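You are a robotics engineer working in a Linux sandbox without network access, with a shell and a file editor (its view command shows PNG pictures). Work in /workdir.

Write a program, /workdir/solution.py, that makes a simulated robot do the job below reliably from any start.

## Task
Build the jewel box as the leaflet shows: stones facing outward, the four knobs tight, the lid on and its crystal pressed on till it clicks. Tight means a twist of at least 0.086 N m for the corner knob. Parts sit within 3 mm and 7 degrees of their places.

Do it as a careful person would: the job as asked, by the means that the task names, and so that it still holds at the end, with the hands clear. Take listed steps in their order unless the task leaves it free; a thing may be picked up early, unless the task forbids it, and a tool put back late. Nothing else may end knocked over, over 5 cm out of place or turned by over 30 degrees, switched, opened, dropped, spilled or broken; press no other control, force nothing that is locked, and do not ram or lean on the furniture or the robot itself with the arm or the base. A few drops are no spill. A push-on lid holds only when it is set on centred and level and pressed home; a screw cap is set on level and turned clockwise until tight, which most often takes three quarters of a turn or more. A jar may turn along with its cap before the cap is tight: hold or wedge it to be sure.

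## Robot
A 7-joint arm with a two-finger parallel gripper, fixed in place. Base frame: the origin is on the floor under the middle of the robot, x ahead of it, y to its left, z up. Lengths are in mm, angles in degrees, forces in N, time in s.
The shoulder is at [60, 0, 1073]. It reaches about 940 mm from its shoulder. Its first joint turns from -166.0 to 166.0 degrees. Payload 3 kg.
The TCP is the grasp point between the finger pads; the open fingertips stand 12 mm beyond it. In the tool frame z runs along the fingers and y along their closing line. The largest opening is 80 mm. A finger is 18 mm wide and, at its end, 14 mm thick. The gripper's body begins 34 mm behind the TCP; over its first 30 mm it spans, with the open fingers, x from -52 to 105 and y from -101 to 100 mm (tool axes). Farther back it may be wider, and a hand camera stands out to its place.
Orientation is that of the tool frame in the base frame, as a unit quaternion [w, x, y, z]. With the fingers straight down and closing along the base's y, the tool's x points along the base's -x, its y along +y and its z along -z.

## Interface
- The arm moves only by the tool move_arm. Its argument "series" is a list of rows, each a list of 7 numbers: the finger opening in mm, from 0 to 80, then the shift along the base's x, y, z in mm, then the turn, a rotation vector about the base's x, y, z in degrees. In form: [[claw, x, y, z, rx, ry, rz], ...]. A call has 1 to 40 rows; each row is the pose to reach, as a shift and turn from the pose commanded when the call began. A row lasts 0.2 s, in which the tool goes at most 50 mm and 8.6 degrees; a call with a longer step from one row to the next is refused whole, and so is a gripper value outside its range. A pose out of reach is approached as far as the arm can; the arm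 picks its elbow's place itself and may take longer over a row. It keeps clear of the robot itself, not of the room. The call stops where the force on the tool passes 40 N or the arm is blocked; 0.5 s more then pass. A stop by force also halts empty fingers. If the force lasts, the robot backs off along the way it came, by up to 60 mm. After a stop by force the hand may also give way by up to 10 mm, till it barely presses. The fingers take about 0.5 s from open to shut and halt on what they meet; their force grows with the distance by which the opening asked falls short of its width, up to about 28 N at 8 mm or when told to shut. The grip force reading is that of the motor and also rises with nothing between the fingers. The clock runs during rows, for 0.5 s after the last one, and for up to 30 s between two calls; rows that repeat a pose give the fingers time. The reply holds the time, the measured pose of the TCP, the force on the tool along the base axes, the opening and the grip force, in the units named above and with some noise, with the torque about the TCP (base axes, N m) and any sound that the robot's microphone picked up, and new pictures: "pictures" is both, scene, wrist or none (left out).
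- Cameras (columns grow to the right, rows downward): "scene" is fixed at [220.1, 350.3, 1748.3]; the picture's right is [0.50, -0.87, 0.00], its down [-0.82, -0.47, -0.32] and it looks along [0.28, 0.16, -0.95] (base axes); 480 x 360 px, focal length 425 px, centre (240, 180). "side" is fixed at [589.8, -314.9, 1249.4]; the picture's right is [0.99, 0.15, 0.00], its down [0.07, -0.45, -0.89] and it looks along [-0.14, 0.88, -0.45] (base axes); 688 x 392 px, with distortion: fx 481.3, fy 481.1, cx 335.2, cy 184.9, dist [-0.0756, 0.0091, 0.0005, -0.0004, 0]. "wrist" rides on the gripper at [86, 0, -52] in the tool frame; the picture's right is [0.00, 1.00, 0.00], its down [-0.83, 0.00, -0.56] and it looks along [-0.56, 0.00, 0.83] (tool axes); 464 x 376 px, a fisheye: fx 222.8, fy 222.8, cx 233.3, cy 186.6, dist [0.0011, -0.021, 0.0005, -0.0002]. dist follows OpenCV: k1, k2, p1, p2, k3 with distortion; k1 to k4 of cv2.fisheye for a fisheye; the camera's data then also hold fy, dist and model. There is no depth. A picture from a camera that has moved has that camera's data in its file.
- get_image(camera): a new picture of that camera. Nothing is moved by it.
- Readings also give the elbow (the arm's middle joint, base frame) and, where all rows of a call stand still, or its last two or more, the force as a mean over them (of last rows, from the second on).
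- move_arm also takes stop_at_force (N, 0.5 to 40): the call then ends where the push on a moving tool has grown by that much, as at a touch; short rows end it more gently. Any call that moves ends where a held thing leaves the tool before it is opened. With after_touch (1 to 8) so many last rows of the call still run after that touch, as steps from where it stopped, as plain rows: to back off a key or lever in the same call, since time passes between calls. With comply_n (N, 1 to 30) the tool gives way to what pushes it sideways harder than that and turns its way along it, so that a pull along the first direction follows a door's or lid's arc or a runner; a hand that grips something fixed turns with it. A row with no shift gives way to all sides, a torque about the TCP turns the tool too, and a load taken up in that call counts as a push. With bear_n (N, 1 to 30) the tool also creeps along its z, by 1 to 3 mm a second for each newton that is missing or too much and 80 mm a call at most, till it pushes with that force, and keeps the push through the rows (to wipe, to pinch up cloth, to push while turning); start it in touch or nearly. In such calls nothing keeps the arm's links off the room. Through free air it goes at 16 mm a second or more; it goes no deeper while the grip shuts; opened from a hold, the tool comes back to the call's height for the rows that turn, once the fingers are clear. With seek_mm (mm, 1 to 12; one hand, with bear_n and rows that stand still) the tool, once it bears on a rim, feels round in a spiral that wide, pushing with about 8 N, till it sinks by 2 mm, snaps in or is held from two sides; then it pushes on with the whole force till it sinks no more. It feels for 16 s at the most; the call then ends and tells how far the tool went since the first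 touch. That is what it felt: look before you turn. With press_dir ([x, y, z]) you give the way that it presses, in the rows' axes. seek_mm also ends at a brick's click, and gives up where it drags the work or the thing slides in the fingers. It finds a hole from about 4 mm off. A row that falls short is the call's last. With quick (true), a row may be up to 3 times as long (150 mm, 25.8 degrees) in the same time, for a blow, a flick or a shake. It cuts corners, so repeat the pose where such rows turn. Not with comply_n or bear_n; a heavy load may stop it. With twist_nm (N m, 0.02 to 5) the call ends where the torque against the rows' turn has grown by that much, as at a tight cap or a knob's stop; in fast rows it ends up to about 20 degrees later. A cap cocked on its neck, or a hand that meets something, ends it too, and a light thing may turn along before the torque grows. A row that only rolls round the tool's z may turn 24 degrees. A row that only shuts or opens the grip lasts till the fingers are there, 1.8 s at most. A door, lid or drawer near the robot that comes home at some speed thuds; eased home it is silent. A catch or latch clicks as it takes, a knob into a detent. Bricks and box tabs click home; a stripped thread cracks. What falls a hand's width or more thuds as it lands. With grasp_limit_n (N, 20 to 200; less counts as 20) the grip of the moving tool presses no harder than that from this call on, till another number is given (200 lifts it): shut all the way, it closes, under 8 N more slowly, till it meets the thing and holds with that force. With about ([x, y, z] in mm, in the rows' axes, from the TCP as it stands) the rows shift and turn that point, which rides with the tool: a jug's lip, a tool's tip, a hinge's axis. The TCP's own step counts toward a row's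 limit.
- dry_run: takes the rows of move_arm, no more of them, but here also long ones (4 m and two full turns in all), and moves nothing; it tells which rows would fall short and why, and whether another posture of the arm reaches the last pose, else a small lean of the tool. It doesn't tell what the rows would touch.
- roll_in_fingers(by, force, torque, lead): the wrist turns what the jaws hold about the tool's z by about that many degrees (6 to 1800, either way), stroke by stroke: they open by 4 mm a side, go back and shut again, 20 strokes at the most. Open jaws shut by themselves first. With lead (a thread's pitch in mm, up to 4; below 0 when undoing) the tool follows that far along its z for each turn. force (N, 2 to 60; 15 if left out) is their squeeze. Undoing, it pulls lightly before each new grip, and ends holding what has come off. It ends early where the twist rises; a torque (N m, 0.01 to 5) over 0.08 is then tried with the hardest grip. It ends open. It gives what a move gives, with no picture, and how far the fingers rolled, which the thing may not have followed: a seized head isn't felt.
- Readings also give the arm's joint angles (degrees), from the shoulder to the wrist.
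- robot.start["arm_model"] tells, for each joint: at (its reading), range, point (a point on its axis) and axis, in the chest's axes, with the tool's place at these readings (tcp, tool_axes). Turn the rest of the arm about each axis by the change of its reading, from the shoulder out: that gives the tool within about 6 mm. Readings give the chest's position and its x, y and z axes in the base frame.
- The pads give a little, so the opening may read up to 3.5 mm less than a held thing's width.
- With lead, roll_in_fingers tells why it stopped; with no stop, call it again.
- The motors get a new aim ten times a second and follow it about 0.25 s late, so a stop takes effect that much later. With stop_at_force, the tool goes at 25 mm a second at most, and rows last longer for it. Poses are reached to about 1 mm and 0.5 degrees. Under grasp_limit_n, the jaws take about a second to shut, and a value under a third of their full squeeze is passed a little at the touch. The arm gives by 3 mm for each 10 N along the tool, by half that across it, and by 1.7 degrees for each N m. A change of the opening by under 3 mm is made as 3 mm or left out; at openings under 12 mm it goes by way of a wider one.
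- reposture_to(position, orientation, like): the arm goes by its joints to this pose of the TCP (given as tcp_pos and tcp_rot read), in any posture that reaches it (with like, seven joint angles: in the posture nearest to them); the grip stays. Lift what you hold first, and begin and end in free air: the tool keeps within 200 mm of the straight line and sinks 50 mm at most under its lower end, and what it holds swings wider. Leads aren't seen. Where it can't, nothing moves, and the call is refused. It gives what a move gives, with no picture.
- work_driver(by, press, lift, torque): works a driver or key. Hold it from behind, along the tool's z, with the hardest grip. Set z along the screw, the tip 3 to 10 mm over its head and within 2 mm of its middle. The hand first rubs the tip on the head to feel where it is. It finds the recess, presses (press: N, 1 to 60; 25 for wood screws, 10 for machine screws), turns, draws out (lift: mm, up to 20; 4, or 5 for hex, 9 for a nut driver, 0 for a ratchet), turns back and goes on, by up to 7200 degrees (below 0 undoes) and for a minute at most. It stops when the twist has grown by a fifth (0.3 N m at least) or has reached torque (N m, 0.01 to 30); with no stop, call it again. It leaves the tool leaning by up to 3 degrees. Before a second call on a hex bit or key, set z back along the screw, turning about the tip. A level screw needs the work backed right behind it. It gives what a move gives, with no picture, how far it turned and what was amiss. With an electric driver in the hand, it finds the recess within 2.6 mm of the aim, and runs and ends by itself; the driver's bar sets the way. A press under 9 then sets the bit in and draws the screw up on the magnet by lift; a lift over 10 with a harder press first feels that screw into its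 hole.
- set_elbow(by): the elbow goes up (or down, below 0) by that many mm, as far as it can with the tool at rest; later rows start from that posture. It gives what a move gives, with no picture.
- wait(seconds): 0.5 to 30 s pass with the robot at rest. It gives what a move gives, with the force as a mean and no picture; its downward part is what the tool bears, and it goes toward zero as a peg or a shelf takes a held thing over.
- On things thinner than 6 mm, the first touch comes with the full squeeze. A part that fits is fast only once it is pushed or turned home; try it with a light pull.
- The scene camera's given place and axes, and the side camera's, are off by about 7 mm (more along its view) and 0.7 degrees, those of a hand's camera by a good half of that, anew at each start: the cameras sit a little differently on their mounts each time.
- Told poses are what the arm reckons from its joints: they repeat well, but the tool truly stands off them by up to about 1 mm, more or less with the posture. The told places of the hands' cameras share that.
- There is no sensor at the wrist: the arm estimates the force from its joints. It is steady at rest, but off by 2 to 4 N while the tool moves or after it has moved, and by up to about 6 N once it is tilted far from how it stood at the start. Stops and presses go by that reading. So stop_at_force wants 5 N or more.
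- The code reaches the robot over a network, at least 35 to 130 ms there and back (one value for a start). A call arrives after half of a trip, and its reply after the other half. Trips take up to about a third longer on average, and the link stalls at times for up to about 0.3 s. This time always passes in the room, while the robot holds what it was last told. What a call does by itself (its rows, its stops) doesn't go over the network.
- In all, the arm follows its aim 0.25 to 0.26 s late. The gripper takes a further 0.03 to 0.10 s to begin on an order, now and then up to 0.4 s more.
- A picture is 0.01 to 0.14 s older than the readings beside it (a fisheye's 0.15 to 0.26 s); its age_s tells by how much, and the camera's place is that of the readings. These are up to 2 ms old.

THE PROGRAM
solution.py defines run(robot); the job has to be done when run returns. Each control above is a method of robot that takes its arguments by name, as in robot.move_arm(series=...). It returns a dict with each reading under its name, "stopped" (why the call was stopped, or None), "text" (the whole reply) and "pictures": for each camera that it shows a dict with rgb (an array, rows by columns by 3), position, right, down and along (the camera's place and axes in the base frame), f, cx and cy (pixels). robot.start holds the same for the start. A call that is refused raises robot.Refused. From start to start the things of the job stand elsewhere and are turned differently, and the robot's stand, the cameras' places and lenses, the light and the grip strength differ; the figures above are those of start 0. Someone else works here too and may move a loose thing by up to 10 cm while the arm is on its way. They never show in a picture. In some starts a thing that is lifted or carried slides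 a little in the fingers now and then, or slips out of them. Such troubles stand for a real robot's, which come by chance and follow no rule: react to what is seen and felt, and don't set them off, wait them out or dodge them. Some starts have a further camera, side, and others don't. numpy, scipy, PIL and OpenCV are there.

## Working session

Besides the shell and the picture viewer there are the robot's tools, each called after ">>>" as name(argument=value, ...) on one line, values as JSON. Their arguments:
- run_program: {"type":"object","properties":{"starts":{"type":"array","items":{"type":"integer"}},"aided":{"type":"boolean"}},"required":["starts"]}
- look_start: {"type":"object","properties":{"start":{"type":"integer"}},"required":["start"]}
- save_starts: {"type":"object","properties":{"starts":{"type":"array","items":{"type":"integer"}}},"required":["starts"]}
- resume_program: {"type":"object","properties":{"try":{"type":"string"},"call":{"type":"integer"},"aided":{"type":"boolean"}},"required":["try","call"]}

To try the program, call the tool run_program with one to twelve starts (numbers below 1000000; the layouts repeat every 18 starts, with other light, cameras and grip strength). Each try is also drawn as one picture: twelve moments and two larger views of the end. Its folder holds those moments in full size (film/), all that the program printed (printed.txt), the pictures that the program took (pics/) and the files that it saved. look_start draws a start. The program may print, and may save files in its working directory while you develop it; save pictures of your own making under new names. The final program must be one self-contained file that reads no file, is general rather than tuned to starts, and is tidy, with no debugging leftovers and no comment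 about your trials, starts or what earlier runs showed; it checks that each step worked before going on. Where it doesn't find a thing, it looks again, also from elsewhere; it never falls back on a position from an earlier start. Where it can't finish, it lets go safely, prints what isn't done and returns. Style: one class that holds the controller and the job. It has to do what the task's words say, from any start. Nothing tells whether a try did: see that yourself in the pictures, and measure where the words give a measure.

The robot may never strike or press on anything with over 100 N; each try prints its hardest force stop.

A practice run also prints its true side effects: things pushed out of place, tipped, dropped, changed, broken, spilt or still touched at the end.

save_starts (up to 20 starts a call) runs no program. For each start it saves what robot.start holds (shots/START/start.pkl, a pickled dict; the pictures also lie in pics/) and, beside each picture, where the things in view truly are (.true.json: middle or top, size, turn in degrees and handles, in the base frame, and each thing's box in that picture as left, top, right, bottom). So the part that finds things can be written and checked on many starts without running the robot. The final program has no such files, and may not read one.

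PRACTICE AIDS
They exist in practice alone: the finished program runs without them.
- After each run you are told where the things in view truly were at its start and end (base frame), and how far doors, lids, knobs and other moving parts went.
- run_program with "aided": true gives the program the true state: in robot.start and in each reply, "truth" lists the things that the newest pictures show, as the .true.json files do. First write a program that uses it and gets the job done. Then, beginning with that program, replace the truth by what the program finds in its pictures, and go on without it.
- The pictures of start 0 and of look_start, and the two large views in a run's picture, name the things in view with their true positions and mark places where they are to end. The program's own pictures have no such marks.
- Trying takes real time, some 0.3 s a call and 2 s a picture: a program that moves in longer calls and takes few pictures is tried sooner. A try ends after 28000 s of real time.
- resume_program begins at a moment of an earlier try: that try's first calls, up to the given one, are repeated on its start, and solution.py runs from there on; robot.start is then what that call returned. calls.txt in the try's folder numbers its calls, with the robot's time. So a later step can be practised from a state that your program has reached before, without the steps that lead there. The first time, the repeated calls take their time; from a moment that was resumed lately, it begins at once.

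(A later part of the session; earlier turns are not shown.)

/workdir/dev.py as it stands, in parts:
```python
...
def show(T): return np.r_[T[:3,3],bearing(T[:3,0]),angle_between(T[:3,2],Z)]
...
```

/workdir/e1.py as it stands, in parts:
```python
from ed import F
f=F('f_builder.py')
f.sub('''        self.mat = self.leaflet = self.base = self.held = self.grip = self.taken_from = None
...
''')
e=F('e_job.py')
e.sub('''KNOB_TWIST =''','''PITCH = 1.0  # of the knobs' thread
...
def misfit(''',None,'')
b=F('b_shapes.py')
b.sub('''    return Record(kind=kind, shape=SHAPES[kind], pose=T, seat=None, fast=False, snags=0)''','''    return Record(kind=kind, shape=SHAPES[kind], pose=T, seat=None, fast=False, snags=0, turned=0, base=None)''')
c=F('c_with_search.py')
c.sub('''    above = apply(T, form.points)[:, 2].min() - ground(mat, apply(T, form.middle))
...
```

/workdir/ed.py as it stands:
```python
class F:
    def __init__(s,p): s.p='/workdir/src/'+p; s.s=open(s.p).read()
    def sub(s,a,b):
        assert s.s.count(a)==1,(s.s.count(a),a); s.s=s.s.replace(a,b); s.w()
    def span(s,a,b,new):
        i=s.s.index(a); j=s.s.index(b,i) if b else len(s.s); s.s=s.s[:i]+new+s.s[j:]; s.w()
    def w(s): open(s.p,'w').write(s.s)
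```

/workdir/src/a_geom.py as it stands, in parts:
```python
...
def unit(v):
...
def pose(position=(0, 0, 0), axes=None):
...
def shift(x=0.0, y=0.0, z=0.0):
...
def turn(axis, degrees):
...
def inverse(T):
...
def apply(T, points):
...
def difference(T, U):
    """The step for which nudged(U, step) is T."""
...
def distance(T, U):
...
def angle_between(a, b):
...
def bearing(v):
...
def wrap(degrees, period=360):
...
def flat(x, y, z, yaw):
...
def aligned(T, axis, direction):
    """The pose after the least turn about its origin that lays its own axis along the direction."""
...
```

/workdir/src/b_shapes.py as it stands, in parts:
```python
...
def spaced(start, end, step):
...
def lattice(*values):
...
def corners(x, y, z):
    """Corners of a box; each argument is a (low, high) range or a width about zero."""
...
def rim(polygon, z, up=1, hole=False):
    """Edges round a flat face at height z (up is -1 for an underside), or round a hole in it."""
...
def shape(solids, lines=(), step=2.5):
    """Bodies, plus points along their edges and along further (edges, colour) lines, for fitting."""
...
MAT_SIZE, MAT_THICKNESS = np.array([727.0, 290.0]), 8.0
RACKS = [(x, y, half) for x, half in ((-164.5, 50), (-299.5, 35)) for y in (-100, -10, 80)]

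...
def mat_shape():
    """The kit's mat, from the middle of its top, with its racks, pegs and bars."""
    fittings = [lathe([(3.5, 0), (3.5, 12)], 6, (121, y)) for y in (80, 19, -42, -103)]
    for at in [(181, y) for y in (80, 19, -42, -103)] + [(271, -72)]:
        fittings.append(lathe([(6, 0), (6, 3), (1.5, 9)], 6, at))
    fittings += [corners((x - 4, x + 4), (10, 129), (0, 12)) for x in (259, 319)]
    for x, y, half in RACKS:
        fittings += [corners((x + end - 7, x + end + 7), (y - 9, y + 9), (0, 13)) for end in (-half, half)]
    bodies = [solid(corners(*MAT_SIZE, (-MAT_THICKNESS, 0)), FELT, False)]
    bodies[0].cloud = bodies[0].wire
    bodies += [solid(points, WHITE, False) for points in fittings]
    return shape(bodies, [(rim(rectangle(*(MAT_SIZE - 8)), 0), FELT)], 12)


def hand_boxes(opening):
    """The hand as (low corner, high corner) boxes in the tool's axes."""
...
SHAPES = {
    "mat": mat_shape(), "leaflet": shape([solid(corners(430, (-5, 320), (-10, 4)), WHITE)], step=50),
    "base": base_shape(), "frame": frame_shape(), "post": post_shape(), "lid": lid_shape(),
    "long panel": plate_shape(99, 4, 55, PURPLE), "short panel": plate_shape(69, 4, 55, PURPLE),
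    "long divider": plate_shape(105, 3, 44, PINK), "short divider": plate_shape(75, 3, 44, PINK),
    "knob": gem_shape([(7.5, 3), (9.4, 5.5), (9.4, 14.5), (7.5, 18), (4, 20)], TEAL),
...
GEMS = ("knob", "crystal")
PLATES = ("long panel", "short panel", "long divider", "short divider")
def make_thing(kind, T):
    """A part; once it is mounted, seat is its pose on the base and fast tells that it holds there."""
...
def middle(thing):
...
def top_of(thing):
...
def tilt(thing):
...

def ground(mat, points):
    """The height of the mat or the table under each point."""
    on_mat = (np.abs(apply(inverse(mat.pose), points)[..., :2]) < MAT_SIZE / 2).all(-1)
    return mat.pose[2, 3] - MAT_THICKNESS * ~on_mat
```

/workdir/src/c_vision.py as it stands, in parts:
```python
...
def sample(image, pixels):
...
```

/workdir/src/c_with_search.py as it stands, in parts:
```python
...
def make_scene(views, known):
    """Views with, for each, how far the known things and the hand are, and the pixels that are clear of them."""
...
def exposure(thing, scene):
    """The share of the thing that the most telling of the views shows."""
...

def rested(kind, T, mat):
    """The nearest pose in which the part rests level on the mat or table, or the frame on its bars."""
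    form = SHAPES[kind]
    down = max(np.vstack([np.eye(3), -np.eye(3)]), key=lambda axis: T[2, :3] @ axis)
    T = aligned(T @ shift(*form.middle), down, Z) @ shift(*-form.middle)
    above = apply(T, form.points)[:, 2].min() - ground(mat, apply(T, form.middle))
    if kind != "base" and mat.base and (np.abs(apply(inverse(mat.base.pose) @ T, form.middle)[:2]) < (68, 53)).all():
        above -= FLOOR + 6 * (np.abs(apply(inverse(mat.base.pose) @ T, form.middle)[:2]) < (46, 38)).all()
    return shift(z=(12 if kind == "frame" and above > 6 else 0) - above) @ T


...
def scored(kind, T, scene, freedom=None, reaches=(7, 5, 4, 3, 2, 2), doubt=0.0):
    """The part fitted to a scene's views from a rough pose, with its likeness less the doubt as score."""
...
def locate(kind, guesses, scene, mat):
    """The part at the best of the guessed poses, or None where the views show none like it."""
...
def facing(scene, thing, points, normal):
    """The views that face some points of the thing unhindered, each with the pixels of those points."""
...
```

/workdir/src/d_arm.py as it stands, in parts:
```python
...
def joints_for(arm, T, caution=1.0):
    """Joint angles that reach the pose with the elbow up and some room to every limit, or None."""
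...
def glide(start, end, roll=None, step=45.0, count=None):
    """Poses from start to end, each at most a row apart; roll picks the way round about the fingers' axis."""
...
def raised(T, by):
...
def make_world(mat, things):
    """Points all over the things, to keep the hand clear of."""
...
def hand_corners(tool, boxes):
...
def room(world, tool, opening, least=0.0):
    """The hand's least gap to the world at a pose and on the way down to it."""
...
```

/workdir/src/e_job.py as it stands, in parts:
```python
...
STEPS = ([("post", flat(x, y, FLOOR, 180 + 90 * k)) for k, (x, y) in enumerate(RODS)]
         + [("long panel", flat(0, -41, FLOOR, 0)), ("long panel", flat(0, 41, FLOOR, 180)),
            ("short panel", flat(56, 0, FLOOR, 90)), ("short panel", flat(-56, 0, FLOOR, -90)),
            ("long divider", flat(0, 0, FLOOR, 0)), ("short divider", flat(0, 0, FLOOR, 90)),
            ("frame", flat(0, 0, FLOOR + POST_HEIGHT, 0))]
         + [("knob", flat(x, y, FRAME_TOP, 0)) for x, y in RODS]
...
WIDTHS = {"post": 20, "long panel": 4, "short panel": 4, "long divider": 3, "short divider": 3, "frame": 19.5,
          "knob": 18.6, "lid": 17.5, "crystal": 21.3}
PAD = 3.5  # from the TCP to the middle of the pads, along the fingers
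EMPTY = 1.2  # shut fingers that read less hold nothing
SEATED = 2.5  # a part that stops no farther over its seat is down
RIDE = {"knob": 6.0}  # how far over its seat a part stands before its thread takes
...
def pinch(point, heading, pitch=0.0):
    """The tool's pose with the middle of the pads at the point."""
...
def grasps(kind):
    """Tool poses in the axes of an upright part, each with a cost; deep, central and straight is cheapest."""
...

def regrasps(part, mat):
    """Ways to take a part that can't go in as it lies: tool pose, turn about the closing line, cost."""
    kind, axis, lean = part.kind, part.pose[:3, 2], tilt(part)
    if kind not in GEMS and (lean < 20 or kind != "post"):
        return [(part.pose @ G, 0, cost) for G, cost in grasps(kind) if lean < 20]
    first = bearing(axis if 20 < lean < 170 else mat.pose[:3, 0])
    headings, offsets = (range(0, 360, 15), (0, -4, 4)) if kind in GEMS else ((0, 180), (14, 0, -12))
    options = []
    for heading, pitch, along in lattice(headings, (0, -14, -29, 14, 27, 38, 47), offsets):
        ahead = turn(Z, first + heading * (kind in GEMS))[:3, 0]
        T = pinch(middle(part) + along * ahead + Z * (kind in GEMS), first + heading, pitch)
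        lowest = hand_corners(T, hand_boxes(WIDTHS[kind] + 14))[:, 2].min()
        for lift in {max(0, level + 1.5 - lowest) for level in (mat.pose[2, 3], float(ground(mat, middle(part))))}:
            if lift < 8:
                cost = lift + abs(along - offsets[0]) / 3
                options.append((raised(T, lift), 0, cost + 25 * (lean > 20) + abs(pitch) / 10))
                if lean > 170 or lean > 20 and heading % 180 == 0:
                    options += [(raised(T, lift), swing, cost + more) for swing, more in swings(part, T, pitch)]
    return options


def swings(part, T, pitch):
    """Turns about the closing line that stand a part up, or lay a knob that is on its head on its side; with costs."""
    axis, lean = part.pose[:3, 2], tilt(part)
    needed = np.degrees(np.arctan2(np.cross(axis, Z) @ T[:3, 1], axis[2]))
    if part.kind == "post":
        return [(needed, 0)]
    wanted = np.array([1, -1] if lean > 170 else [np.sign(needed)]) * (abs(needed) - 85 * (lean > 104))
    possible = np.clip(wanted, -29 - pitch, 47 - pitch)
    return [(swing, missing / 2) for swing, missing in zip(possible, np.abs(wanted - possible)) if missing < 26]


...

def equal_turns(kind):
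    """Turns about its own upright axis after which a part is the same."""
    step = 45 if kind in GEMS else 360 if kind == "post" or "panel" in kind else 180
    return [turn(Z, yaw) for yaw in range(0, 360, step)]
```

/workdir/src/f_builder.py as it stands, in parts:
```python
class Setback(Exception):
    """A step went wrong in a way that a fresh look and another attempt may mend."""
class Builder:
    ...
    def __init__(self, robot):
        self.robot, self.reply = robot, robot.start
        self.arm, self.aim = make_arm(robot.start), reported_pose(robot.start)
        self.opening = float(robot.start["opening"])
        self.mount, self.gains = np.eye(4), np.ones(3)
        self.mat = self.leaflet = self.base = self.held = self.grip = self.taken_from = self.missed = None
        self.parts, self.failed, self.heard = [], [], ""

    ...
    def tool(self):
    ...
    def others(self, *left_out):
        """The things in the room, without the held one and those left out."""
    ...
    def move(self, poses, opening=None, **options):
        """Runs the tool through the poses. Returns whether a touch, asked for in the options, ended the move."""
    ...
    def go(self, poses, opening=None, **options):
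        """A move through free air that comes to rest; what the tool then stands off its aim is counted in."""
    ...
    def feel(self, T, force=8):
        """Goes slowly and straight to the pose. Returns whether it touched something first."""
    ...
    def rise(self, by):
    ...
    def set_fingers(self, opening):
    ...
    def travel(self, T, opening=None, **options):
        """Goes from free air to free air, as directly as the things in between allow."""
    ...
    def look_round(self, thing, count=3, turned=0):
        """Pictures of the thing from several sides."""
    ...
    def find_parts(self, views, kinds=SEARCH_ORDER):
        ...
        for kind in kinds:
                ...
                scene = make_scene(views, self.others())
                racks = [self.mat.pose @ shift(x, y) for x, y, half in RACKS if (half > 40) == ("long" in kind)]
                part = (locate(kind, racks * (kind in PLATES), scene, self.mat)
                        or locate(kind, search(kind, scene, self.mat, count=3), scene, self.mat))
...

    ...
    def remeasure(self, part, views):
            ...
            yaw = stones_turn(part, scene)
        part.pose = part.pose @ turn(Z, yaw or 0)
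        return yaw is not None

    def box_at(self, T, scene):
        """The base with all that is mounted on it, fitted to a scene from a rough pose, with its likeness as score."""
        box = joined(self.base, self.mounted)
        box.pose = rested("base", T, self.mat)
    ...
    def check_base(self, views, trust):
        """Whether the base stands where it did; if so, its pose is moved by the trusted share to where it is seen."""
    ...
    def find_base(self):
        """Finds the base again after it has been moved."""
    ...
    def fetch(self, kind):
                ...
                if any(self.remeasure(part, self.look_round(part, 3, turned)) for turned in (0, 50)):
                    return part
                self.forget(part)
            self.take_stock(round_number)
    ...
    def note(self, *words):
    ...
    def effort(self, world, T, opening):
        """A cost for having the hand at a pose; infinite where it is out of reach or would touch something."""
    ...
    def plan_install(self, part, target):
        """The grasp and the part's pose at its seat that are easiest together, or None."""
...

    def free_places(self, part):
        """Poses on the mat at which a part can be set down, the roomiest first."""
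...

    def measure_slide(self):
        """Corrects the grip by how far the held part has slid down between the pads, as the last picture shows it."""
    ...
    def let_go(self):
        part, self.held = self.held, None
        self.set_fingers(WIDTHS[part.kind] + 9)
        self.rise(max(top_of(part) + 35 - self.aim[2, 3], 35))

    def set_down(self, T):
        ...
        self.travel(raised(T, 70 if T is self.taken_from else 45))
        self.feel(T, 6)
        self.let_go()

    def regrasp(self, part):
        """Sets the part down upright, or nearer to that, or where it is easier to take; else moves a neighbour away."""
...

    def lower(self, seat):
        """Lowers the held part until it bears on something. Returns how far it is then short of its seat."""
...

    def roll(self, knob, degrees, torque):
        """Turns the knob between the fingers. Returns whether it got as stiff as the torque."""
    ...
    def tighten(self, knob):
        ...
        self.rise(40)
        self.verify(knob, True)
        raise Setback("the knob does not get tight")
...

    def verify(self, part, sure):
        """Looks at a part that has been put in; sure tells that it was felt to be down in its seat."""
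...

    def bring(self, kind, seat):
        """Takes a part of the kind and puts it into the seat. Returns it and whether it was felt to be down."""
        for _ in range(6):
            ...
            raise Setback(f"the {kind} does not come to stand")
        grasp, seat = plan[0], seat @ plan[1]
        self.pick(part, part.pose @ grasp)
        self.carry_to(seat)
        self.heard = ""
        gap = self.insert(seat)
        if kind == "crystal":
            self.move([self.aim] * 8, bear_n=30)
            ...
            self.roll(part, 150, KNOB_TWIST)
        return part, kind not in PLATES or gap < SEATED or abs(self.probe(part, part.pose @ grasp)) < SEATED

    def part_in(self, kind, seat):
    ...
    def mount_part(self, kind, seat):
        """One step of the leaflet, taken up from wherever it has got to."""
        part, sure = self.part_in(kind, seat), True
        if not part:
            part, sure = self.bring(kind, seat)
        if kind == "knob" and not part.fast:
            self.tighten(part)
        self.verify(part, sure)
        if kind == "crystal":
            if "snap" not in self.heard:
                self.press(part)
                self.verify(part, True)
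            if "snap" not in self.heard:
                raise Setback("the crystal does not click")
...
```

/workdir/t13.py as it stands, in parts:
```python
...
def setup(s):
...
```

```bash
cd /workdir && cat > e2.py <<'E'
from ed import F
e=F('e_job.py')
e.span('def regrasps(part, mat):','def equal_turns','''def span(part, T):
    """How wide the part is between the fingers of a tool at the pose."""
    return WIDTHS[part.kind] if tilt(part) < 20 else float(np.ptp(apply(part.pose, part.shape.points) @ T[:3, 1]))


def lowest_point(T, opening):
    return hand_corners(T, hand_boxes(opening))[:, 2].min()


def righting(axis, T):
    """The turn about the closing line of a tool at the pose that brings the axis upright."""
    return np.degrees(np.arctan2(np.cross(axis, Z) @ T[:3, 1], axis[2]))


def regrasps(part, mat):
    """Ways to take a part that can't go in as it lies: tool pose, turn about the closing line, cost."""
    kind, axis, lean = part.kind, part.pose[:3, 2], tilt(part)
    if kind not in GEMS and lean < 20:
        return [(part.pose @ G, 0, cost) for G, cost in grasps(kind)]
    if kind not in ("post", *GEMS):
        return plate_regrasps(part, mat) if kind in PLATES else []
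    first = bearing(axis if 20 < lean < 170 else mat.pose[:3, 0])
    headings, offsets = (range(0, 360, 15), (0, -4, 4)) if kind in GEMS else ((0, 180), (14, 0, -12))
    options = []
    for heading, pitch, along in lattice(headings, PITCHES, offsets):
        ahead = turn(Z, first + heading * (kind in GEMS))[:3, 0]
        T = pinch(middle(part) + along * ahead + Z * (kind in GEMS), first + heading, pitch)
        lowest = lowest_point(T, WIDTHS[kind] + 14)
        for lift in {max(0, level + 1.5 - lowest) for level in (mat.pose[2, 3], float(ground(mat, middle(part))))}:
            if lift < 8:
                cost = lift + abs(along - offsets[0]) / 3
                askew = abs(wrap(heading, 90)) / 10 * (20 < lean < 170)
                options.append((raised(T, lift), 0, cost + 25 * (lean > 20) + abs(pitch) / 10 + askew))
                if lean > 170 or lean > 20 and heading % 180 == 0:
                    options += [(raised(T, lift), swing, cost + more) for swing, more in swings(part, T, pitch)]
    return options


def swings(part, T, pitch):
    """Turns about the closing line that stand a part up, or lay a knob that is on its head on its side; with costs."""
    lean, needed = tilt(part), righting(part.pose[:3, 2], T)
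    if part.kind == "post":
        return [(needed, 0)]
    wanted = np.array([1, -1] if lean > 170 else [np.sign(needed)]) * (abs(needed) - 85 * (lean > 104))
    possible = np.clip(wanted, min(PITCHES) - pitch, max(PITCHES) - pitch)
    return [(swing, missing / 2) for swing, missing in zip(possible, np.abs(wanted - possible)) if missing < 26]


def plate_regrasps(plate, mat):
    """A fallen plate is taken by its long edges and stood on end; one on end is taken by its faces and set upright."""
    (length, _, height), up = plate.shape.size, plate.pose[:3, 2]
    floor = apply(plate.pose, plate.shape.points)[:, 2].min()
    options = []
    for side, heading, pitch, inset in lattice((1, -1), (0, 180), (*PITCHES, -45), (13, 24, 35)):
        end = side * plate.pose[:3, 0]
        point = middle(plate) + (length / 2 - inset) * end
        if end[2] > 0.7:
            T = pinch(point + (height / 2 - 14) * up, bearing(up) + heading, pitch)
            ways = [(T, righting(up, T), inset / 4)]
        elif end[2] > -0.7:
            T = pinch(point, bearing(end) + heading, pitch)
            low = [raised(T, level - lowest_point(T, height + 14)) for level in {floor, max(floor, mat.pose[2, 3])}]
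            cost = inset / 8 + abs(pitch) / 6
            ways = [(U, swing, cost + 25 * (swing == 0) + 3 * (U[2, 3] - min(V[2, 3] for V in low)))
                    for U in low for swing in (righting(end, T), 0)]
        else:
            ways = []
        options += [(T, swing, cost) for T, swing, cost in ways if abs(pitch + swing) < 80]
    return options


def head_toward(part, direction):
    """The pose of a post or plate, whose head and foot look alike, with its head on the side of the direction."""
    pivot = unit(X + Y) if part.kind == "post" else Y
    return part.pose if part.pose[:3, 2] @ direction >= 0 else part.pose @ shift(z=part.shape.size[2]) @ turn(pivot, 180)


''')
e.sub('''PAD = 3.5''','''PITCHES = (0, -14, -29, 14, 27, 38, 47)  # the hand's leans that still let it reach down to the table
PAD = 3.5''')
b=F('b_shapes.py')
b.sub('''RACKS = [(x, y, half) for x, half in ((-164.5, 50), (-299.5, 35)) for y in (-100, -10, 80)]''',
'''RACKS = [("long panel", -164.5, -100, 50), ("long panel", -164.5, -10, 50), ("long divider", -164.5, 80, 53),
         ("short divider", -299.5, -100, 38), ("short panel", -299.5, -10, 35), ("short panel", -299.5, 80, 35)]''')
b.sub('''    for x, y, half in RACKS:
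        fittings += [corners((x + end - 7, x + end + 7), (y - 9, y + 9), (0, 13)) for end in (-half, half)]''',
'''    for _, x, y, half in RACKS:
        fittings += [corners((x + end - 6, x + end + 6), (y - 9, y + 9), (0, 13)) for end in (1 - half, half - 1)]''')
b.sub('''def ground(mat, points):''','''def racks_for(kind, mat):
    return [mat.pose @ shift(x, y) for holds, x, y, _ in RACKS if holds == kind]


def ground(mat, points):''')
c=F('c_with_search.py')
c.s+='''

def notch_side(divider, scene):
    """The direction from a divider's foot to its head as its notch shows it; zero if unclear."""
    height, votes = divider.shape.size[2], []
    for side in (-1, 1):
        points = lattice([-6, 0, 6], [1.5 * side], [6, 10, 14, height - 14, height - 10, height - 6])
        for view, pixels in facing(scene, divider, points, side * Y):
            left, centre, right = sample(view.rgb, pixels).reshape(3, 2, 3, 3).mean(2)
            foot, head = np.linalg.norm((left + right) / 2 - centre, axis=1)
            votes.append((head - foot) / (head + foot + 0.05) * (1 if "long" in divider.kind else -1))
    return divider.pose[:3, 2] * np.sign(sum(votes)) * (abs(sum(votes)) > 0.3)
'''; c.w()
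f=F('f_builder.py')
f.sub('''                racks = [self.mat.pose @ shift(x, y) for x, y, half in RACKS if (half > 40) == ("long" in kind)]
                part = (locate(kind, racks * (kind in PLATES), scene, self.mat)''','''                part = (locate(kind, racks_for(kind, self.mat), scene, self.mat)''')
f.sub('''        if part.kind == "post":
            fall = part.pose[:3, 2] if tilt(part) > 45 else unit((middle(found) - middle(part)) * [1, 1, 0])
            found.pose = head_toward(found, fall + 2 * Z)
''','''        if part.kind in ("post", *PLATES):
            fall = part.pose[:3, 2] if tilt(part) > 45 else unit((middle(found) - middle(part)) * [1, 1, 0])
            notch = notch_side(found, scene) if "divider" in part.kind else 0
            found.pose = head_toward(found, fall + 2 * Z + 5 * notch)
''')
f.sub('''        part.pose = part.pose @ turn(Z, yaw or 0)
        return yaw is not None
''','''        part.pose = part.pose @ turn(Z, yaw or 0)
        for rack in racks_for(part.kind, self.mat):
            if distance(rack, part.pose) < 4 and tilt(part) < 3:
                self.mat.pose = shift(*(part.pose - rack)[:2, 3]) @ self.mat.pose
        return yaw is not None
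''')
f.span('''    def free_places(self, part):''','''    def measure_slide''','''    def free_places(self, part, turned):
        """Where a part, turned like that and centred on the origin, can be set down; the roomiest places first."""
        if part.kind in PLATES and turned[2, 2] > 0.9:
            racks = [T for T in racks_for(part.kind, self.mat) if all(distance(T, p.pose) > 30 for p in self.parts)]
            return [(T @ turn(Z, yaw - bearing(turned[:3, 0])), 0) for T in racks for yaw in (0, 180)]
        cloud = make_world(self.mat, self.others(part)).cloud[::3]
        cloud = cloud[cloud[:, 2] > self.mat.pose[2, 3] + 2]
        radius = np.linalg.norm(apply(turned, part.shape.points)[:, :2], axis=1).max() + 8 * (part.kind == "post")
        half = MAT_SIZE / 2 - radius - 8
        spots = apply(self.mat.pose, lattice(spaced(-half[0], half[0], 15), spaced(-half[1], half[1], 15), [0]))
        gaps = [cKDTree(cloud[cloud[:, 2] > self.mat.pose[2, 3] + height, :2]).query(spots[:, :2])[0] for height in (0, 30)]
        reach = np.linalg.norm((spots - self.arm.points[0])[:, :2], axis=1)
        merit = np.minimum(gaps[0], 50) + np.minimum(gaps[1], 130) / 2 - np.maximum(np.abs(reach - 560) - 110, 0) / 2
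        places = []
        for k in np.argsort(-merit):
            if gaps[0][k] > radius + 8 and all(np.linalg.norm(spots[k] - spot) > 40 for spot in places):
                places.append(spots[k])
        return [(flat(*spot, yaw), rank / 5) for rank, spot in enumerate(places[:10]) for yaw in range(0, 360, 30)]

    def hardship(self, part, world):
        """A cost for a part left lying so that the hand cannot stand it up from there."""
        options = sorted((option for option in regrasps(part, self.mat) if option[1]), key=lambda option: option[2])
        leaning = [T for T, swing, _ in options if 0.3 < -(T @ turn(Y, swing))[2, 2]]
        return 15 * all(np.isinf(self.effort(world, T, span(part, T) + 14)) for T in leaning[:6])

    def plan_regrasp(self, part):
        """The tool's poses for taking the part and for setting it down, better turned or better placed; or None."""
        source, goal = make_world(self.mat, self.others()), make_world(self.mat, self.others(part))
        best, tried = (np.inf, None), []
        for T, swing, cost in sorted(regrasps(part, self.mat), key=lambda option: option[2]):
            if cost >= best[0] or tried.count(swing == 0) > 6:
                continue
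            width, grip = span(part, T), inverse(T) @ part.pose
            turned = T @ turn(Y, swing) @ grip
            if part.kind not in GEMS or not swing and tilt(part) < 20:
                turned = levelled(turned)
            turned = shift(*-apply(turned, part.shape.middle)) @ turned
            resting = -apply(turned, part.shape.points)[:, 2].min()
            height = max(resting, 1.0 - lowest_point(turned @ inverse(grip), width + 14))
            if height > resting + 5 or (cost := cost + self.effort(source, T, width + 14)) >= best[0]:
                continue
            tried.append(swing == 0)
            for place, more in self.free_places(part, turned):
                after = make_thing(part.kind, raised(place, height) @ turned)
                U = after.pose @ inverse(grip)
                if cost + more < best[0] and (total := cost + more + self.effort(goal, U, width + 9)) < best[0]:
                    total += self.hardship(after, goal) if tilt(after) > 60 else 0
                    best = min(best, (total, (T, U)), key=lambda plan: plan[0])
        self.note("regrasp", best[0], tilt(part), best[1] and [angle_between(T[:3, 2], -Z) for T in best[1]])
        return best[1]

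    def pick(self, part, T):
        """Takes the part with the tool at the pose, and lifts it clear of its neighbours."""
        self.width = span(part, T)
        self.travel(raised(T, max(top_of(part) + 30 - T[2, 3], 30)), self.width + 14, pictures="wrist")
        scene = make_scene([self.view()], self.others(part))
        check = scored(part.kind, part.pose, scene, (2, 2, 0.01, 0.01, 0.01, 2), (4, 3, 2))
        self.note("pre", check.score, exposure(part, scene), difference(check.pose, part.pose)[[0, 1, 5]])
        confirmed = self.missed is not None and distance(self.missed, part.pose) < 3
        if not confirmed and exposure(part, scene) > 0.6 and (check.score < 0.2 or distance(check.pose, part.pose) > 3):
            self.missed = part.pose
            raise Setback(f"the {part.kind} is no longer where it was seen")
        if self.feel(T, 10):
            if distance(self.tool, T) > 5:
                self.failed.append(T)
                raise Setback(f"the fingers met something on the way to the {part.kind}")
            self.rise(0.5)
        self.set_fingers(0)
        self.note("shut", self.reply["opening"], self.width, self.tool[2, 3] - T[2, 3])
        if self.reply["opening"] < EMPTY or abs(self.reply["opening"] - self.width) > 3.5:
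            self.failed.append(T)
            raise Setback(f"the fingers did not close properly on the {part.kind}")
        along = (inverse(self.tool) @ T)[:3, 3] * [part.kind in ("post", "frame", *PLATES), 0, 1]
        self.held, self.grip, self.taken_from = part, shift(*along) @ inverse(T) @ part.pose, T
        self.lift()

    def lift(self):
        self.go(glide(self.aim, raised(self.aim, 20), step=7) + glide(raised(self.aim, 20), raised(self.aim, 70), step=20))

''')
f.sub('''        self.set_fingers(WIDTHS[part.kind] + 9)
''','''        self.set_fingers(self.width + 9)
''')
f.sub('''        self.parts, self.failed, self.heard = [], [], ""''','''        self.parts, self.failed, self.heard, self.width = [], [], "", 0.0''')
f.sub('''        self.feel(T, 6)
        self.let_go()

    def regrasp''','''        if self.held.kind in PLATES and tilt(self.held) < 20:
            self.insert(T @ self.grip)
        else:
            self.feel(raised(T, -1), 6)
        self.let_go()

    def regrasp''')
f.span('''    def lower(self, seat):''','''    def roll(self''','''    def lower(self, target):
        """Lowers the held part until it bears on something. Returns how far it is then over its target."""
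        self.feel(raised(self.aim, target[2, 3] - 8 - self.held.pose[2, 3]))
        if self.held.pose[2, 3] - target[2, 3] > SEATED + RIDE.get(self.held.kind, 0) and self.held.kind not in PLATES:
            self.move([self.aim], pictures="wrist")
            self.measure_slide()
        self.note("lower", self.held.pose[2, 3] - target[2, 3], difference(self.held.pose, target)[[0, 1, 5]], self.reply["wrist_force"])
        return self.held.pose[2, 3] - target[2, 3]

    def insert(self, target):
        """Lowers the held part into its place, feeling round for the way where it stands on a rim.

        A plate may stop early because it hangs lower in the fingers than it did; it has to be probed then.
        """
        kind = self.held.kind
        gap, before, enough = self.lower(target), np.inf, SEATED + RIDE.get(kind, 0)
        while enough < gap < before - 2 and distance(raised(target, gap), self.held.pose) < 5.5:
            self.move([self.aim] * 3, bear_n=9, seek_mm=4, press_dir=[0, 0, -1])
            self.note("seek", self.reply["stopped"])
            gap, before = self.lower(target), gap
        if not -4 < gap < (27 if kind in PLATES else enough) or distance(raised(target, gap), self.held.pose) > 5.5:
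            raise Setback(f"the {kind} does not go into its place")

    def probe(self, part, T):
        """How far over its seat a part stands, felt on its top with the shut fingers of a tool placed like T."""
        touch = raised(T, top_of(part) - lowest_point(T, 0))
        self.travel(raised(touch, 32), 0)
        self.feel(raised(touch, -5))
        height = self.tool[2, 3] - touch[2, 3]
        self.rise(40)
        self.note("probe", height)
        return height

''')
f.span('''    def verify(self, part, sure):''','''    def bring(self''','''    def verify(self, part):
        """Checks that a part is in its seat: by sight, and a plate, whose faces mirror the box, by touch."""
        for count in (2, 4):
            views = self.look_round(self.base, count)
            if not self.check_base(views, 0.4):
                self.find_base()
                views = self.look_round(self.base, count)
            if part.kind in PLATES:
                height = self.probe(part, part.pose @ part.grasp)
                seated, found = abs(height) < SEATED, raised(part.pose, max(height, 0))
            else:
                seen = scored(part.kind, part.pose, make_scene(views, self.others(part)), (2, 2, 4, 1, 1, 2), (4, 3, 2, 2))
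                self.note("verify", seen.score, difference(seen.pose, part.pose))
                seated, found = seen.score > 0.3, seen.pose
            if seated:
                return
        part.pose, part.seat = found, None
        raise Setback(f"the {part.kind} does not sit as it should")

''')
f.sub('''        self.verify(knob, True)''','''        self.verify(knob)''')
f.sub('''Returns it and whether it was felt to be down."""''','''Returns it."""''')
f.sub('''        grasp, seat = plan[0], seat @ plan[1]
        self.pick(part, part.pose @ grasp)''','''        part.grasp, seat = plan[0], seat @ plan[1]
        self.pick(part, part.pose @ part.grasp)''')
f.sub('''        gap = self.insert(seat)
        if kind == "crystal":''','''        self.insert(self.base.pose @ seat)
        if kind == "crystal":''')
f.sub('''        return part, kind not in PLATES or gap < SEATED or abs(self.probe(part, part.pose @ grasp)) < SEATED
''','''        return part
''')
f.sub('''        part, sure = self.part_in(kind, seat), True
        if not part:
            part, sure = self.bring(kind, seat)
''','''        part = self.part_in(kind, seat) or self.bring(kind, seat)
''')
f.sub('''        self.verify(part, sure)
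''','''        self.verify(part)
''')
f.sub('''                self.verify(part, True)
''','''                self.verify(part)
''')
c.span('''def rested(kind, T, mat):''','''    above =''','''def levelled(T):
    """The pose after the least turn that brings one of its axes upright."""
    return aligned(T, max(np.vstack([np.eye(3), -np.eye(3)]), key=lambda axis: T[2, :3] @ axis), Z)


def rested(kind, T, mat):
    """The nearest pose in which the part rests level on the mat, the table or the base, or the frame on its bars."""
    form = SHAPES[kind]
    T = levelled(T @ shift(*form.middle)) @ shift(*-form.middle)
''')
E
python e2.py && cat > t21.py <<'E'
from t13 import *
rng=np.random.default_rng(int(sys.argv[1]))
for s in map(int,sys.argv[2:]):
    b=setup(s); out=[]; t0=time.time()
    for kind,seat in STEPS[:10]:
        c=[p for p in b.parts if p.kind==kind and p.seat is None]
        p=min(c,key=lambda p:(tilt(p)>20,distance(p.pose,b.base.pose))); o=''
        if kind in PLATES:
            sd=rng.choice([-1,1]); inc=rng.choice([90,104]); H=p.shape.size[2]
            p.pose=p.pose@flat(rng.normal()*3,-sd*(0 if inc>90 else 14),15 if inc>90 else 2,rng.normal()*4)@turn(X,sd*inc)
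            for n in range(6):
                plan=b.plan_install(p,b.base.pose@seat) if tilt(p)<20 else None
                if plan: o+=' ok'; break
                plan=b.plan_regrasp(p); o+=' R%.0f%s'%(b.w[1],np.round(b.w[3]).astype(int) if plan else '')
                if not plan: break
                p.pose=plan[1]@inverse(plan[0])@p.pose
            out.append(kind[0]+kind.split()[1][0]+str(inc)+o)
        p.seat=seat; p.pose=b.base.pose@seat
    print(s,'; '.join(out),'| %.0fs'%(time.time()-t0),flush=True)
E
(timeout 280 python t21.py 0 1 2 7 16 > a.log 2>&1 &  timeout 280 python t21.py 1 5 13 8 0 > b.log 2>&1; wait); cat a.log b.log
```

```text
1 lp104 Rinf; lp90 R9[14 76] R7[29 61] ok; sp104 R15[45 45] Rinf; sp104 R15[45 45] R5[47 43] ok; ld104 R11[38 52] R14[45 45] ok; sd90 R11[14 76] R5[29 61] ok | 3s
2 lp90 Rinf; lp90 R9[14 76] R8[29 61] ok; sp104 Rinf; sp104 R15[45 45] R5[47 43] ok; ld104 R9[27 63] Rinf; sd104 R6[14 76] Rinf | 2s
7 lp90 Rinf; lp90 R14[45 45] R7[14 76] ok; sp104 R13[45 45] Rinf; sp104 R11[14 76] R4[47 43] ok; ld90 R43[27 27] R8[14 76] Rinf; sd90 R9[14 76] Rinf | 4s
16 lp90 Rinf; lp104 R10[14 76] R13[47 43] ok; sp90 Rinf; sp104 R15[45 45] R5[47 43] ok; ld90 R11[14 76] R6[45 45] ok; sd90 R9[14 76] R5[29 61] ok | 3s
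5 lp104 R13[27 63] R17[47 43] ok; lp104 R11[14 76] R7[45 45] ok; sp104 R12[14 76] Rinf; sp90 R9[14 76] Rinf; ld90 R13[27 63] Rinf; sd90 R9[14 76] R4[45 45] ok | 5s
13 lp90 Rinf; lp90 R11[14 76] R6[47 43] ok; sp104 Rinf; sp90 Rinf; ld90 R39[14 14] R8[14 76] Rinf; sd104 R6[14 76] Rinf | 4s
8 lp104 Rinf; lp104 R10[14 76] R6[29 61] ok; sp90 Rinf; sp104 R15[45 45] R5[47 43] ok; ld104 R9[27 63] Rinf; sd90 R10[14 76] Rinf | 2s
0 lp90 Rinf; lp104 R9[14 76] Rinf; sp90 Rinf; sp104 R9[14 76] Rinf; ld104 R7[14 76] Rinf; sd90 R9[14 76] Rinf | 2s
```

```bash
cd /workdir && python - <<'E'
from ed import F
e=F('e_job.py')
e.sub('''(*PITCHES, -45), (13, 24, 35)):''','''(*PITCHES, -45, -58, 60, 70), (13, 24, 35)):''')
e.sub('''            ways = [(T, righting(up, T), inset / 4)]''','''            ways = [(T, righting(up, T), inset / 8 + abs(pitch + righting(up, T)) / 12)]''')
e.sub('''        elif end[2] > -0.7:''','''        elif end[2] > -0.7 and abs(pitch) < 50:''')
s=open('t21.py').read()
s=s.replace("""                if not plan: break
""","""                if not plan:
                    oth=[q for q in b.parts if q.kind==kind and q.seat is None and q is not p]
                    if oth and n==0: oth[0].pose=b.base.pose@STEPS[STEPS.index((kind,seat))+1][1] if 0 else shift(z=900)@oth[0].pose; hid=oth[0]; o+=' other'; continue
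                    break
""").replace("""            out.append(kind[0]""","""            if 'other' in o: hid.pose=shift(z=-900)@hid.pose
            out.append('%+d'%sd+kind[0]""")
open('t21.py','w').write(s)
E
(timeout 280 python t21.py 0 1 2 7 16 3 9 > a.log 2>&1 &  timeout 280 python t21.py 1 5 13 8 0 4 10 > b.log 2>&1; wait); cat a.log b.log
```

```text
1 +1lp104 Rinf other R9[14 76] R3[70 20] ok; -1lp90 R9[14 76] R5[70 20] ok; +1sp104 R15[45 45] R5[70 20] ok; +1sp104 R15[45 45] R4[70 20] ok; -1ld104 R11[38 52] R9[70 20] ok; +1sd90 R11[14 76] R6[60 30] ok | 4s
2 -1lp90 Rinf other Rinf; -1lp90 R9[14 76] R5[70 20] ok; -1sp104 Rinf other Rinf; +1sp104 R15[45 45] R4[70 20] ok; +1ld104 R9[27 63] R8[58 32] ok; +1sd104 R6[14 76] R4[70 20] ok | 4s
7 -1lp90 Rinf other Rinf; +1lp90 R14[45 45] R5[60 30] ok; +1sp104 R13[45 45] Rinf; -1sp104 R11[14 76] R6[47 43] ok; -1ld90 R43[27 27] R8[14 76] R8[70 20] ok; -1sd90 R9[14 76] Rinf | 5s
16 +1lp90 Rinf other R9[14 76] R3[70 20] ok; +1lp104 R10[14 76] R3[70 20] ok; +1sp90 Rinf other R11[14 76] R3[70 20] ok; +1sp104 R15[45 45] R3[70 20] ok; +1ld90 R11[14 76] R8[58 32] ok; +1sd90 R9[14 76] R4[70 20] ok | 4s
3 -1lp90 Rinf other Rinf; -1lp104 R9[14 76] R3[70 20] ok; +1sp104 R14[45 45] Rinf; -1sp104 R8[14 76] R3[70 20] ok; +1ld104 R9[27 63] R7[58 32] ok; -1sd104 R6[14 76] R4[70 20] ok | 4s
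9 +1lp90 Rinf other R10[14 76] R6[60 30] ok; +1lp104 R8[14 76] R3[70 20] ok; -1sp104 Rinf other Rinf; -1sp90 R9[14 76] R6[70 20] ok; +1ld90 R10[14 76] R6[58 32] ok; -1sd104 R6[14 76] R4[70 20] ok | 3s
5 -1lp104 R13[27 63] R3[70 20] ok; +1lp104 R11[14 76] R5[60 30] ok; -1sp104 R12[14 76] R6[70 20] ok; -1sp90 R9[14 76] R5[70 20] ok; +1ld90 R14[27 63] Rinf; -1sd90 R9[14 76] R6[45 45] ok | 5s
13 +1lp90 Rinf other R9[14 76] R4[70 20] ok; -1lp90 R11[14 76] R5[60 30] ok; +1sp104 Rinf other R10[14 76] R4[60 30] ok; +1sp90 Rinf; -1ld90 R39[14 14] R8[14 76] R7[58 32] ok; -1sd104 R6[14 76] Rinf | 5s
8 +1lp104 Rinf other R10[14 76] R5[60 30] ok; -1lp104 R10[14 76] R6[70 20] ok; +1sp90 Rinf other R9[14 76] R5[60 30] ok; +1sp104 R15[45 45] R4[70 20] ok; +1ld104 R9[27 63] R8[58 32] ok; +1sd90 R10[14 76] R6[60 30] ok | 4s
0 -1lp90 Rinf other Rinf; +1lp104 R9[14 76] Rinf; +1sp90 Rinf other R9[14 76] R7[47 43] ok; -1sp104 R11[14 76] R8[47 43] ok; +1ld104 R7[14 76] Rinf; +1sd90 R9[14 76] Rinf | 4s
4 +1lp90 Rinf other R9[14 76] R5[70 20] ok; -1lp104 R9[14 76] R4[70 20] ok; -1sp104 R13[29 61] R7[70 20] ok; +1sp104 R15[45 45] R6[70 20] ok; -1ld90 R13[27 63] R9[45 45] ok; -1sd90 R9[14 76] R4[70 20] ok | 4s
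10 +1lp90 Rinf other R9[14 76] R5[60 30] ok; +1lp90 R10[14 76] R5[60 30] ok; -1sp104 Rinf other Rinf; +1sp104 R13[29 61] R4[60 30] ok; -1ld104 R9[27 63] R6[70 20] ok; +1sd104 R8[14 76] R5[60 30] ok | 3s
```

```bash
cd /workdir && cat > t22.py <<'E'
from t13 import *
b=setup(0); print(show(b.mat.pose),show(b.base.pose))
for kind,seat in STEPS[:9]:
    p=[p for p in b.parts if p.kind==kind and p.seat is None][0]; p.seat=seat; p.pose=b.base.pose@seat
p=[p for p in b.parts if p.kind=='short divider'][0]
p.pose=p.pose@flat(0,-14,2,0)@turn(X,90)
plan=b.plan_regrasp(p); p.pose=plan[1]@inverse(plan[0])@p.pose; print(p.pose, apply(inverse(b.mat.pose),middle(p)))
src=make_world(b.mat,b.others()); goal=make_world(b.mat,b.others(p))
for T,sw,c in sorted(regrasps(p,b.mat),key=lambda o:o[2])[:30]:
    print(round(sw),round(c,1),round(angle_between(T[:3,2],-Z)),round(room(src,T,17),1),joints_for(b.arm,T) is not None, b.effort(src,T,17), b.effort(goal,T,17))
print(b.plan_regrasp(p) is not None)
E
python t22.py
```

```text
[469.83 528.76 748.   -44.     0.  ] [ 531.  544.  748. -145.    0.]
[[  0.     0.72   0.69 624.54]
 [  0.    -0.69   0.72 208.95]
 [  1.     0.    -0.   785.5 ]
 [  0.     0.     0.     1.  ]] [ 333.45 -100.58   37.5 ]
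-90 3.3 70 7.0 False inf inf
-90 4.1 60 7.0 False inf inf
90 4.3 58 -12.8 False inf inf
-90 4.7 70 -1.2 False inf inf
-90 5.2 47 7.0 True 1.2022887730837866 1.1022863888979955
90 5.4 45 3.1 False inf inf
-90 5.5 60 7.0 False inf inf
90 5.7 58 -13.4 False inf inf
-90 6.0 38 7.0 True 0.10000238418579102 0.0
-90 6.0 70 -6.2 False inf inf
-90 6.6 47 7.0 True 1.30899490922463 1.208992525038839
90 6.7 29 7.0 False inf inf
90 6.8 45 -4.7 False inf inf
-90 6.9 27 7.0 True 0.10000238418579102 0.0
-90 6.9 60 -1.7 False inf inf
90 7.0 58 -23.7 False inf inf
-90 7.3 38 7.0 True 0.10000238418579102 0.0
-90 8.0 47 3.4 True 3.0192979281487284 1.340595764452439
-90 8.0 14 7.0 True 0.10000238418579102 0.0
90 8.0 14 7.0 False inf inf
90 8.1 29 7.0 False inf inf
90 8.1 45 -12.1 False inf inf
-90 8.2 27 7.0 True 0.10000238418579102 0.0
-90 8.7 38 1.3 True 6.069256591796875 0.0
-90 9.3 14 7.0 True 0.10000238418579102 0.0
90 9.3 14 7.0 False inf inf
90 9.5 29 0.1 False inf inf
-90 9.6 27 -0.0 True inf 0.0
-90 10.7 14 0.2 True inf 0.0
90 10.7 14 0.2 False inf inf
False
```

```bash
cd /workdir && cat >> t22.py <<'E'
print('---')
for T,sw,c in sorted(regrasps(p,b.mat),key=lambda o:o[2])[:16]:
    if np.isinf(b.effort(src,T,17)): continue
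    grip=inverse(T)@p.pose; turned=levelled(T@turn(Y,sw)@grip); turned=shift(*-apply(turned,p.shape.middle))@turned
    for place,_ in b.free_places(p,turned):
        U=raised(place,22)@turned@inverse(grip)
        print(round(angle_between(U[:3,2],-Z)),U[:3,3],round(room(goal,U,12),1),joints_for(b.arm,U),joints_for(b.arm,U,0))
E
python t22.py | sed -n '/---/,$p'; python lst.py 2>/dev/null | head -0
```

```text
---
43 [204.26 646.2  780.56] -5.4 [  72.21   43.04    0.    104.08   76.7    38.92 -129.17] [  72.21   43.04    0.    104.08   76.7    38.92 -129.17]
43 [165.58 683.56 780.56] 2.6 None None
52 [204.53 645.94 780.15] -22.8 [  69.67   44.28    0.    103.82   85.46   46.36 -138.02] [  69.67   44.28    0.    103.82   85.46   46.36 -138.02]
52 [165.32 683.81 780.15] -14.8 None None
43 [196.35 653.84 780.56] -5.4 [  73.2    43.62    0.    103.07   76.84   38.5  -128.3 ] [  73.2    43.62    0.    103.07   76.84   38.5  -128.3 ]
43 [173.5  675.91 780.56] 2.6 None None
63 [204.79 645.69 779.59] -42.2 [  66.52   46.74    0.    103.19   92.9    56.65 -145.82] [  66.52   46.74    0.    103.19   92.9    56.65 -145.82]
63 [165.06 684.06 779.59] -34.2 None None
```

```bash
cd /workdir && python - <<'E'
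from ed import F
e=F('e_job.py')
e.sub('''def head_toward(''','''def swung(part, T, swing):
    """The part's pose over the origin after it is taken at T, swung and lowered; None if the hand is in the way."""
    grip = inverse(T) @ part.pose
    turned = T @ turn(Y, swing) @ grip
    if part.kind not in GEMS or not swing and tilt(part) < 20:
        turned = levelled(turned)
    turned = shift(*-apply(turned, part.shape.middle)) @ turned
    turned = raised(turned, -apply(turned, part.shape.points)[:, 2].min())
    fall = max(0, 1 - lowest_point(turned @ inverse(grip), span(part, T) + 14))
    return raised(turned, fall) if fall < (5 if part.kind not in PLATES else 1.5) else None


def head_toward(''')
f=F('f_builder.py')
f.span('''    def hardship(self''','''        self.note("regrasp"''','''    def hardship(self, part, world):
        """A cost for a part left lying so that the hand cannot easily stand it up from there."""
        options = sorted(regrasps(part, self.mat), key=lambda option: option[2])
        usable = (T for T, swing, _ in options if swing and swung(part, T, swing) is not None)
        return 15 * all(self.effort(world, T, span(part, T) + 14) > 7 for T in itertools.islice(usable, 4))

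    def plan_regrasp(self, part):
        """The tool's poses for taking the part and for setting it down, better turned or better placed; or None."""
        source, goal = make_world(self.mat, self.others()), make_world(self.mat, self.others(part))
        best, tried = (np.inf, None), []
        for T, swing, cost in sorted(regrasps(part, self.mat), key=lambda option: option[2]):
            if cost >= best[0] or tried.count(swing == 0) > 6 or (turned := swung(part, T, swing)) is None:
                continue
            if (cost := cost + self.effort(source, T, span(part, T) + 14)) >= best[0]:
                continue
            tried.append(swing == 0)
            for place, more in self.free_places(part, turned):
                after = make_thing(part.kind, place @ turned)
                U = after.pose @ inverse(part.pose) @ T
                if cost + more < best[0] and (total := cost + more + self.effort(goal, U, span(part, T) + 9)) < best[0]:
                    total += self.hardship(after, goal) if tilt(after) > 60 else 0
                    best = min(best, (total, (T, U)), key=lambda plan: plan[0])
''')
f.sub("turned like that and centred on the origin, can","turned like that over the origin, can")
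E
(timeout 500 python t21.py 0 1 2 7 16 3  > a.log 2>&1 &  timeout 500 python t21.py 1 5 13 8 0 > b.log 2>&1; wait); cat a.log b.log | sed 's/ ok//g'; (timeout 250 python t13.py 0 2 5 7 8 > a.log 2>&1 &  timeout 250 python t13.py 9 10 13 14 17 > b.log 2>&1; wait); cat a.log b.log
```

```text
1 +1lp104 Rinf other R9[14 76] R3[70 20]; -1lp90 R9[14 76] R5[70 20]; +1sp104 R15[45 45] R5[70 20]; +1sp104 R15[45 45] R4[70 20]; -1ld104 R11[38 52] R9[70 20]; +1sd90 R11[14 76] R6[60 30] | 4s
2 -1lp90 Rinf other Rinf; -1lp90 R9[14 76] R5[70 20]; -1sp104 Rinf other Rinf; +1sp104 R15[45 45] R4[70 20]; +1ld104 R9[27 63] R8[58 32]; +1sd104 R6[14 76] R4[70 20] | 4s
7 -1lp90 Rinf other Rinf; +1lp90 R14[45 45] R5[60 30]; +1sp104 R13[45 45] Rinf; -1sp104 R12[14 76] R6[70 20]; -1ld90 R43[27 27] R8[14 76] R10[70 20]; -1sd90 R10[14 76] R4[70 20] | 7s
16 +1lp90 Rinf other R9[14 76] R3[70 20]; +1lp104 R10[14 76] R3[70 20]; +1sp90 Rinf other R11[14 76] R3[70 20]; +1sp104 R15[45 45] R3[70 20]; +1ld90 R12[27 63] R8[58 32]; +1sd90 R9[14 76] R4[70 20] | 4s
3 -1lp90 Rinf other Rinf; -1lp104 R9[14 76] R3[70 20]; +1sp104 R14[45 45] Rinf; -1sp104 R8[14 76] R3[70 20]; +1ld104 R9[27 63] R7[58 32]; -1sd104 R6[14 76] R4[70 20] | 4s
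5 -1lp104 R13[27 63] R3[70 20]; +1lp104 R11[14 76] R5[60 30]; -1sp104 R12[14 76] R6[70 20]; -1sp90 R9[14 76] R5[70 20]; +1ld90 R14[27 63] Rinf; -1sd90 R9[14 76] R6[45 45] | 5s
13 +1lp90 Rinf other R9[14 76] R4[70 20]; -1lp90 R11[14 76] R5[60 30]; +1sp104 Rinf other R10[14 76] R4[60 30]; +1sp90 Rinf; -1ld90 R39[14 14] R9[14 76] Rinf; -1sd104 R7[14 76] R4[70 20] | 7s
8 +1lp104 Rinf other R10[14 76] R5[60 30]; -1lp104 R10[14 76] R6[70 20]; +1sp90 Rinf other R9[14 76] R5[60 30]; +1sp104 R15[45 45] R4[70 20]; +1ld104 R9[27 63] R8[58 32]; +1sd90 R10[14 76] R6[60 30] | 4s
0 -1lp90 Rinf other Rinf; +1lp104 R10[14 76] R5[60 30]; +1sp90 Rinf other R11[14 76] R4[60 30]; -1sp104 R11[14 76] R7[60 30]; +1ld104 R7[14 76] Rinf; +1sd90 R11[14 76] R5[60 30] | 8s
0 post R(90) 4 ok 1; short panel ok 18; knob R(180) 26 R(180) 26 R(180) 26 R(180) 26 R(180) 26 R(180) 26 | 217s
2 knob R(90) 27 R(90) 14 ok 3; knob R(90) 32 R(90) 14 ok 3; knob R(94) 31 R(90) 14 ok 3 | 12s
5 SHUT knob 14; post R(90) 33 R(90) 6 ok 0 | 8s
9 post R(90) 4 ok 0; knob R(90) 28 R(90) 15 ok 3 | 7s
10 knob R(50) 5 ok 3 | 4s
13 post R(90) 37 R(90) 8 ok 0; knob R(0) 7 ok 3; knob R(0) 5 ok 3 | 12s
14 post R(90) 32 R(90) 6 ok 0 | 5s
17 knob R(149) 15 R(90) 15 ok 3 | 7s
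```

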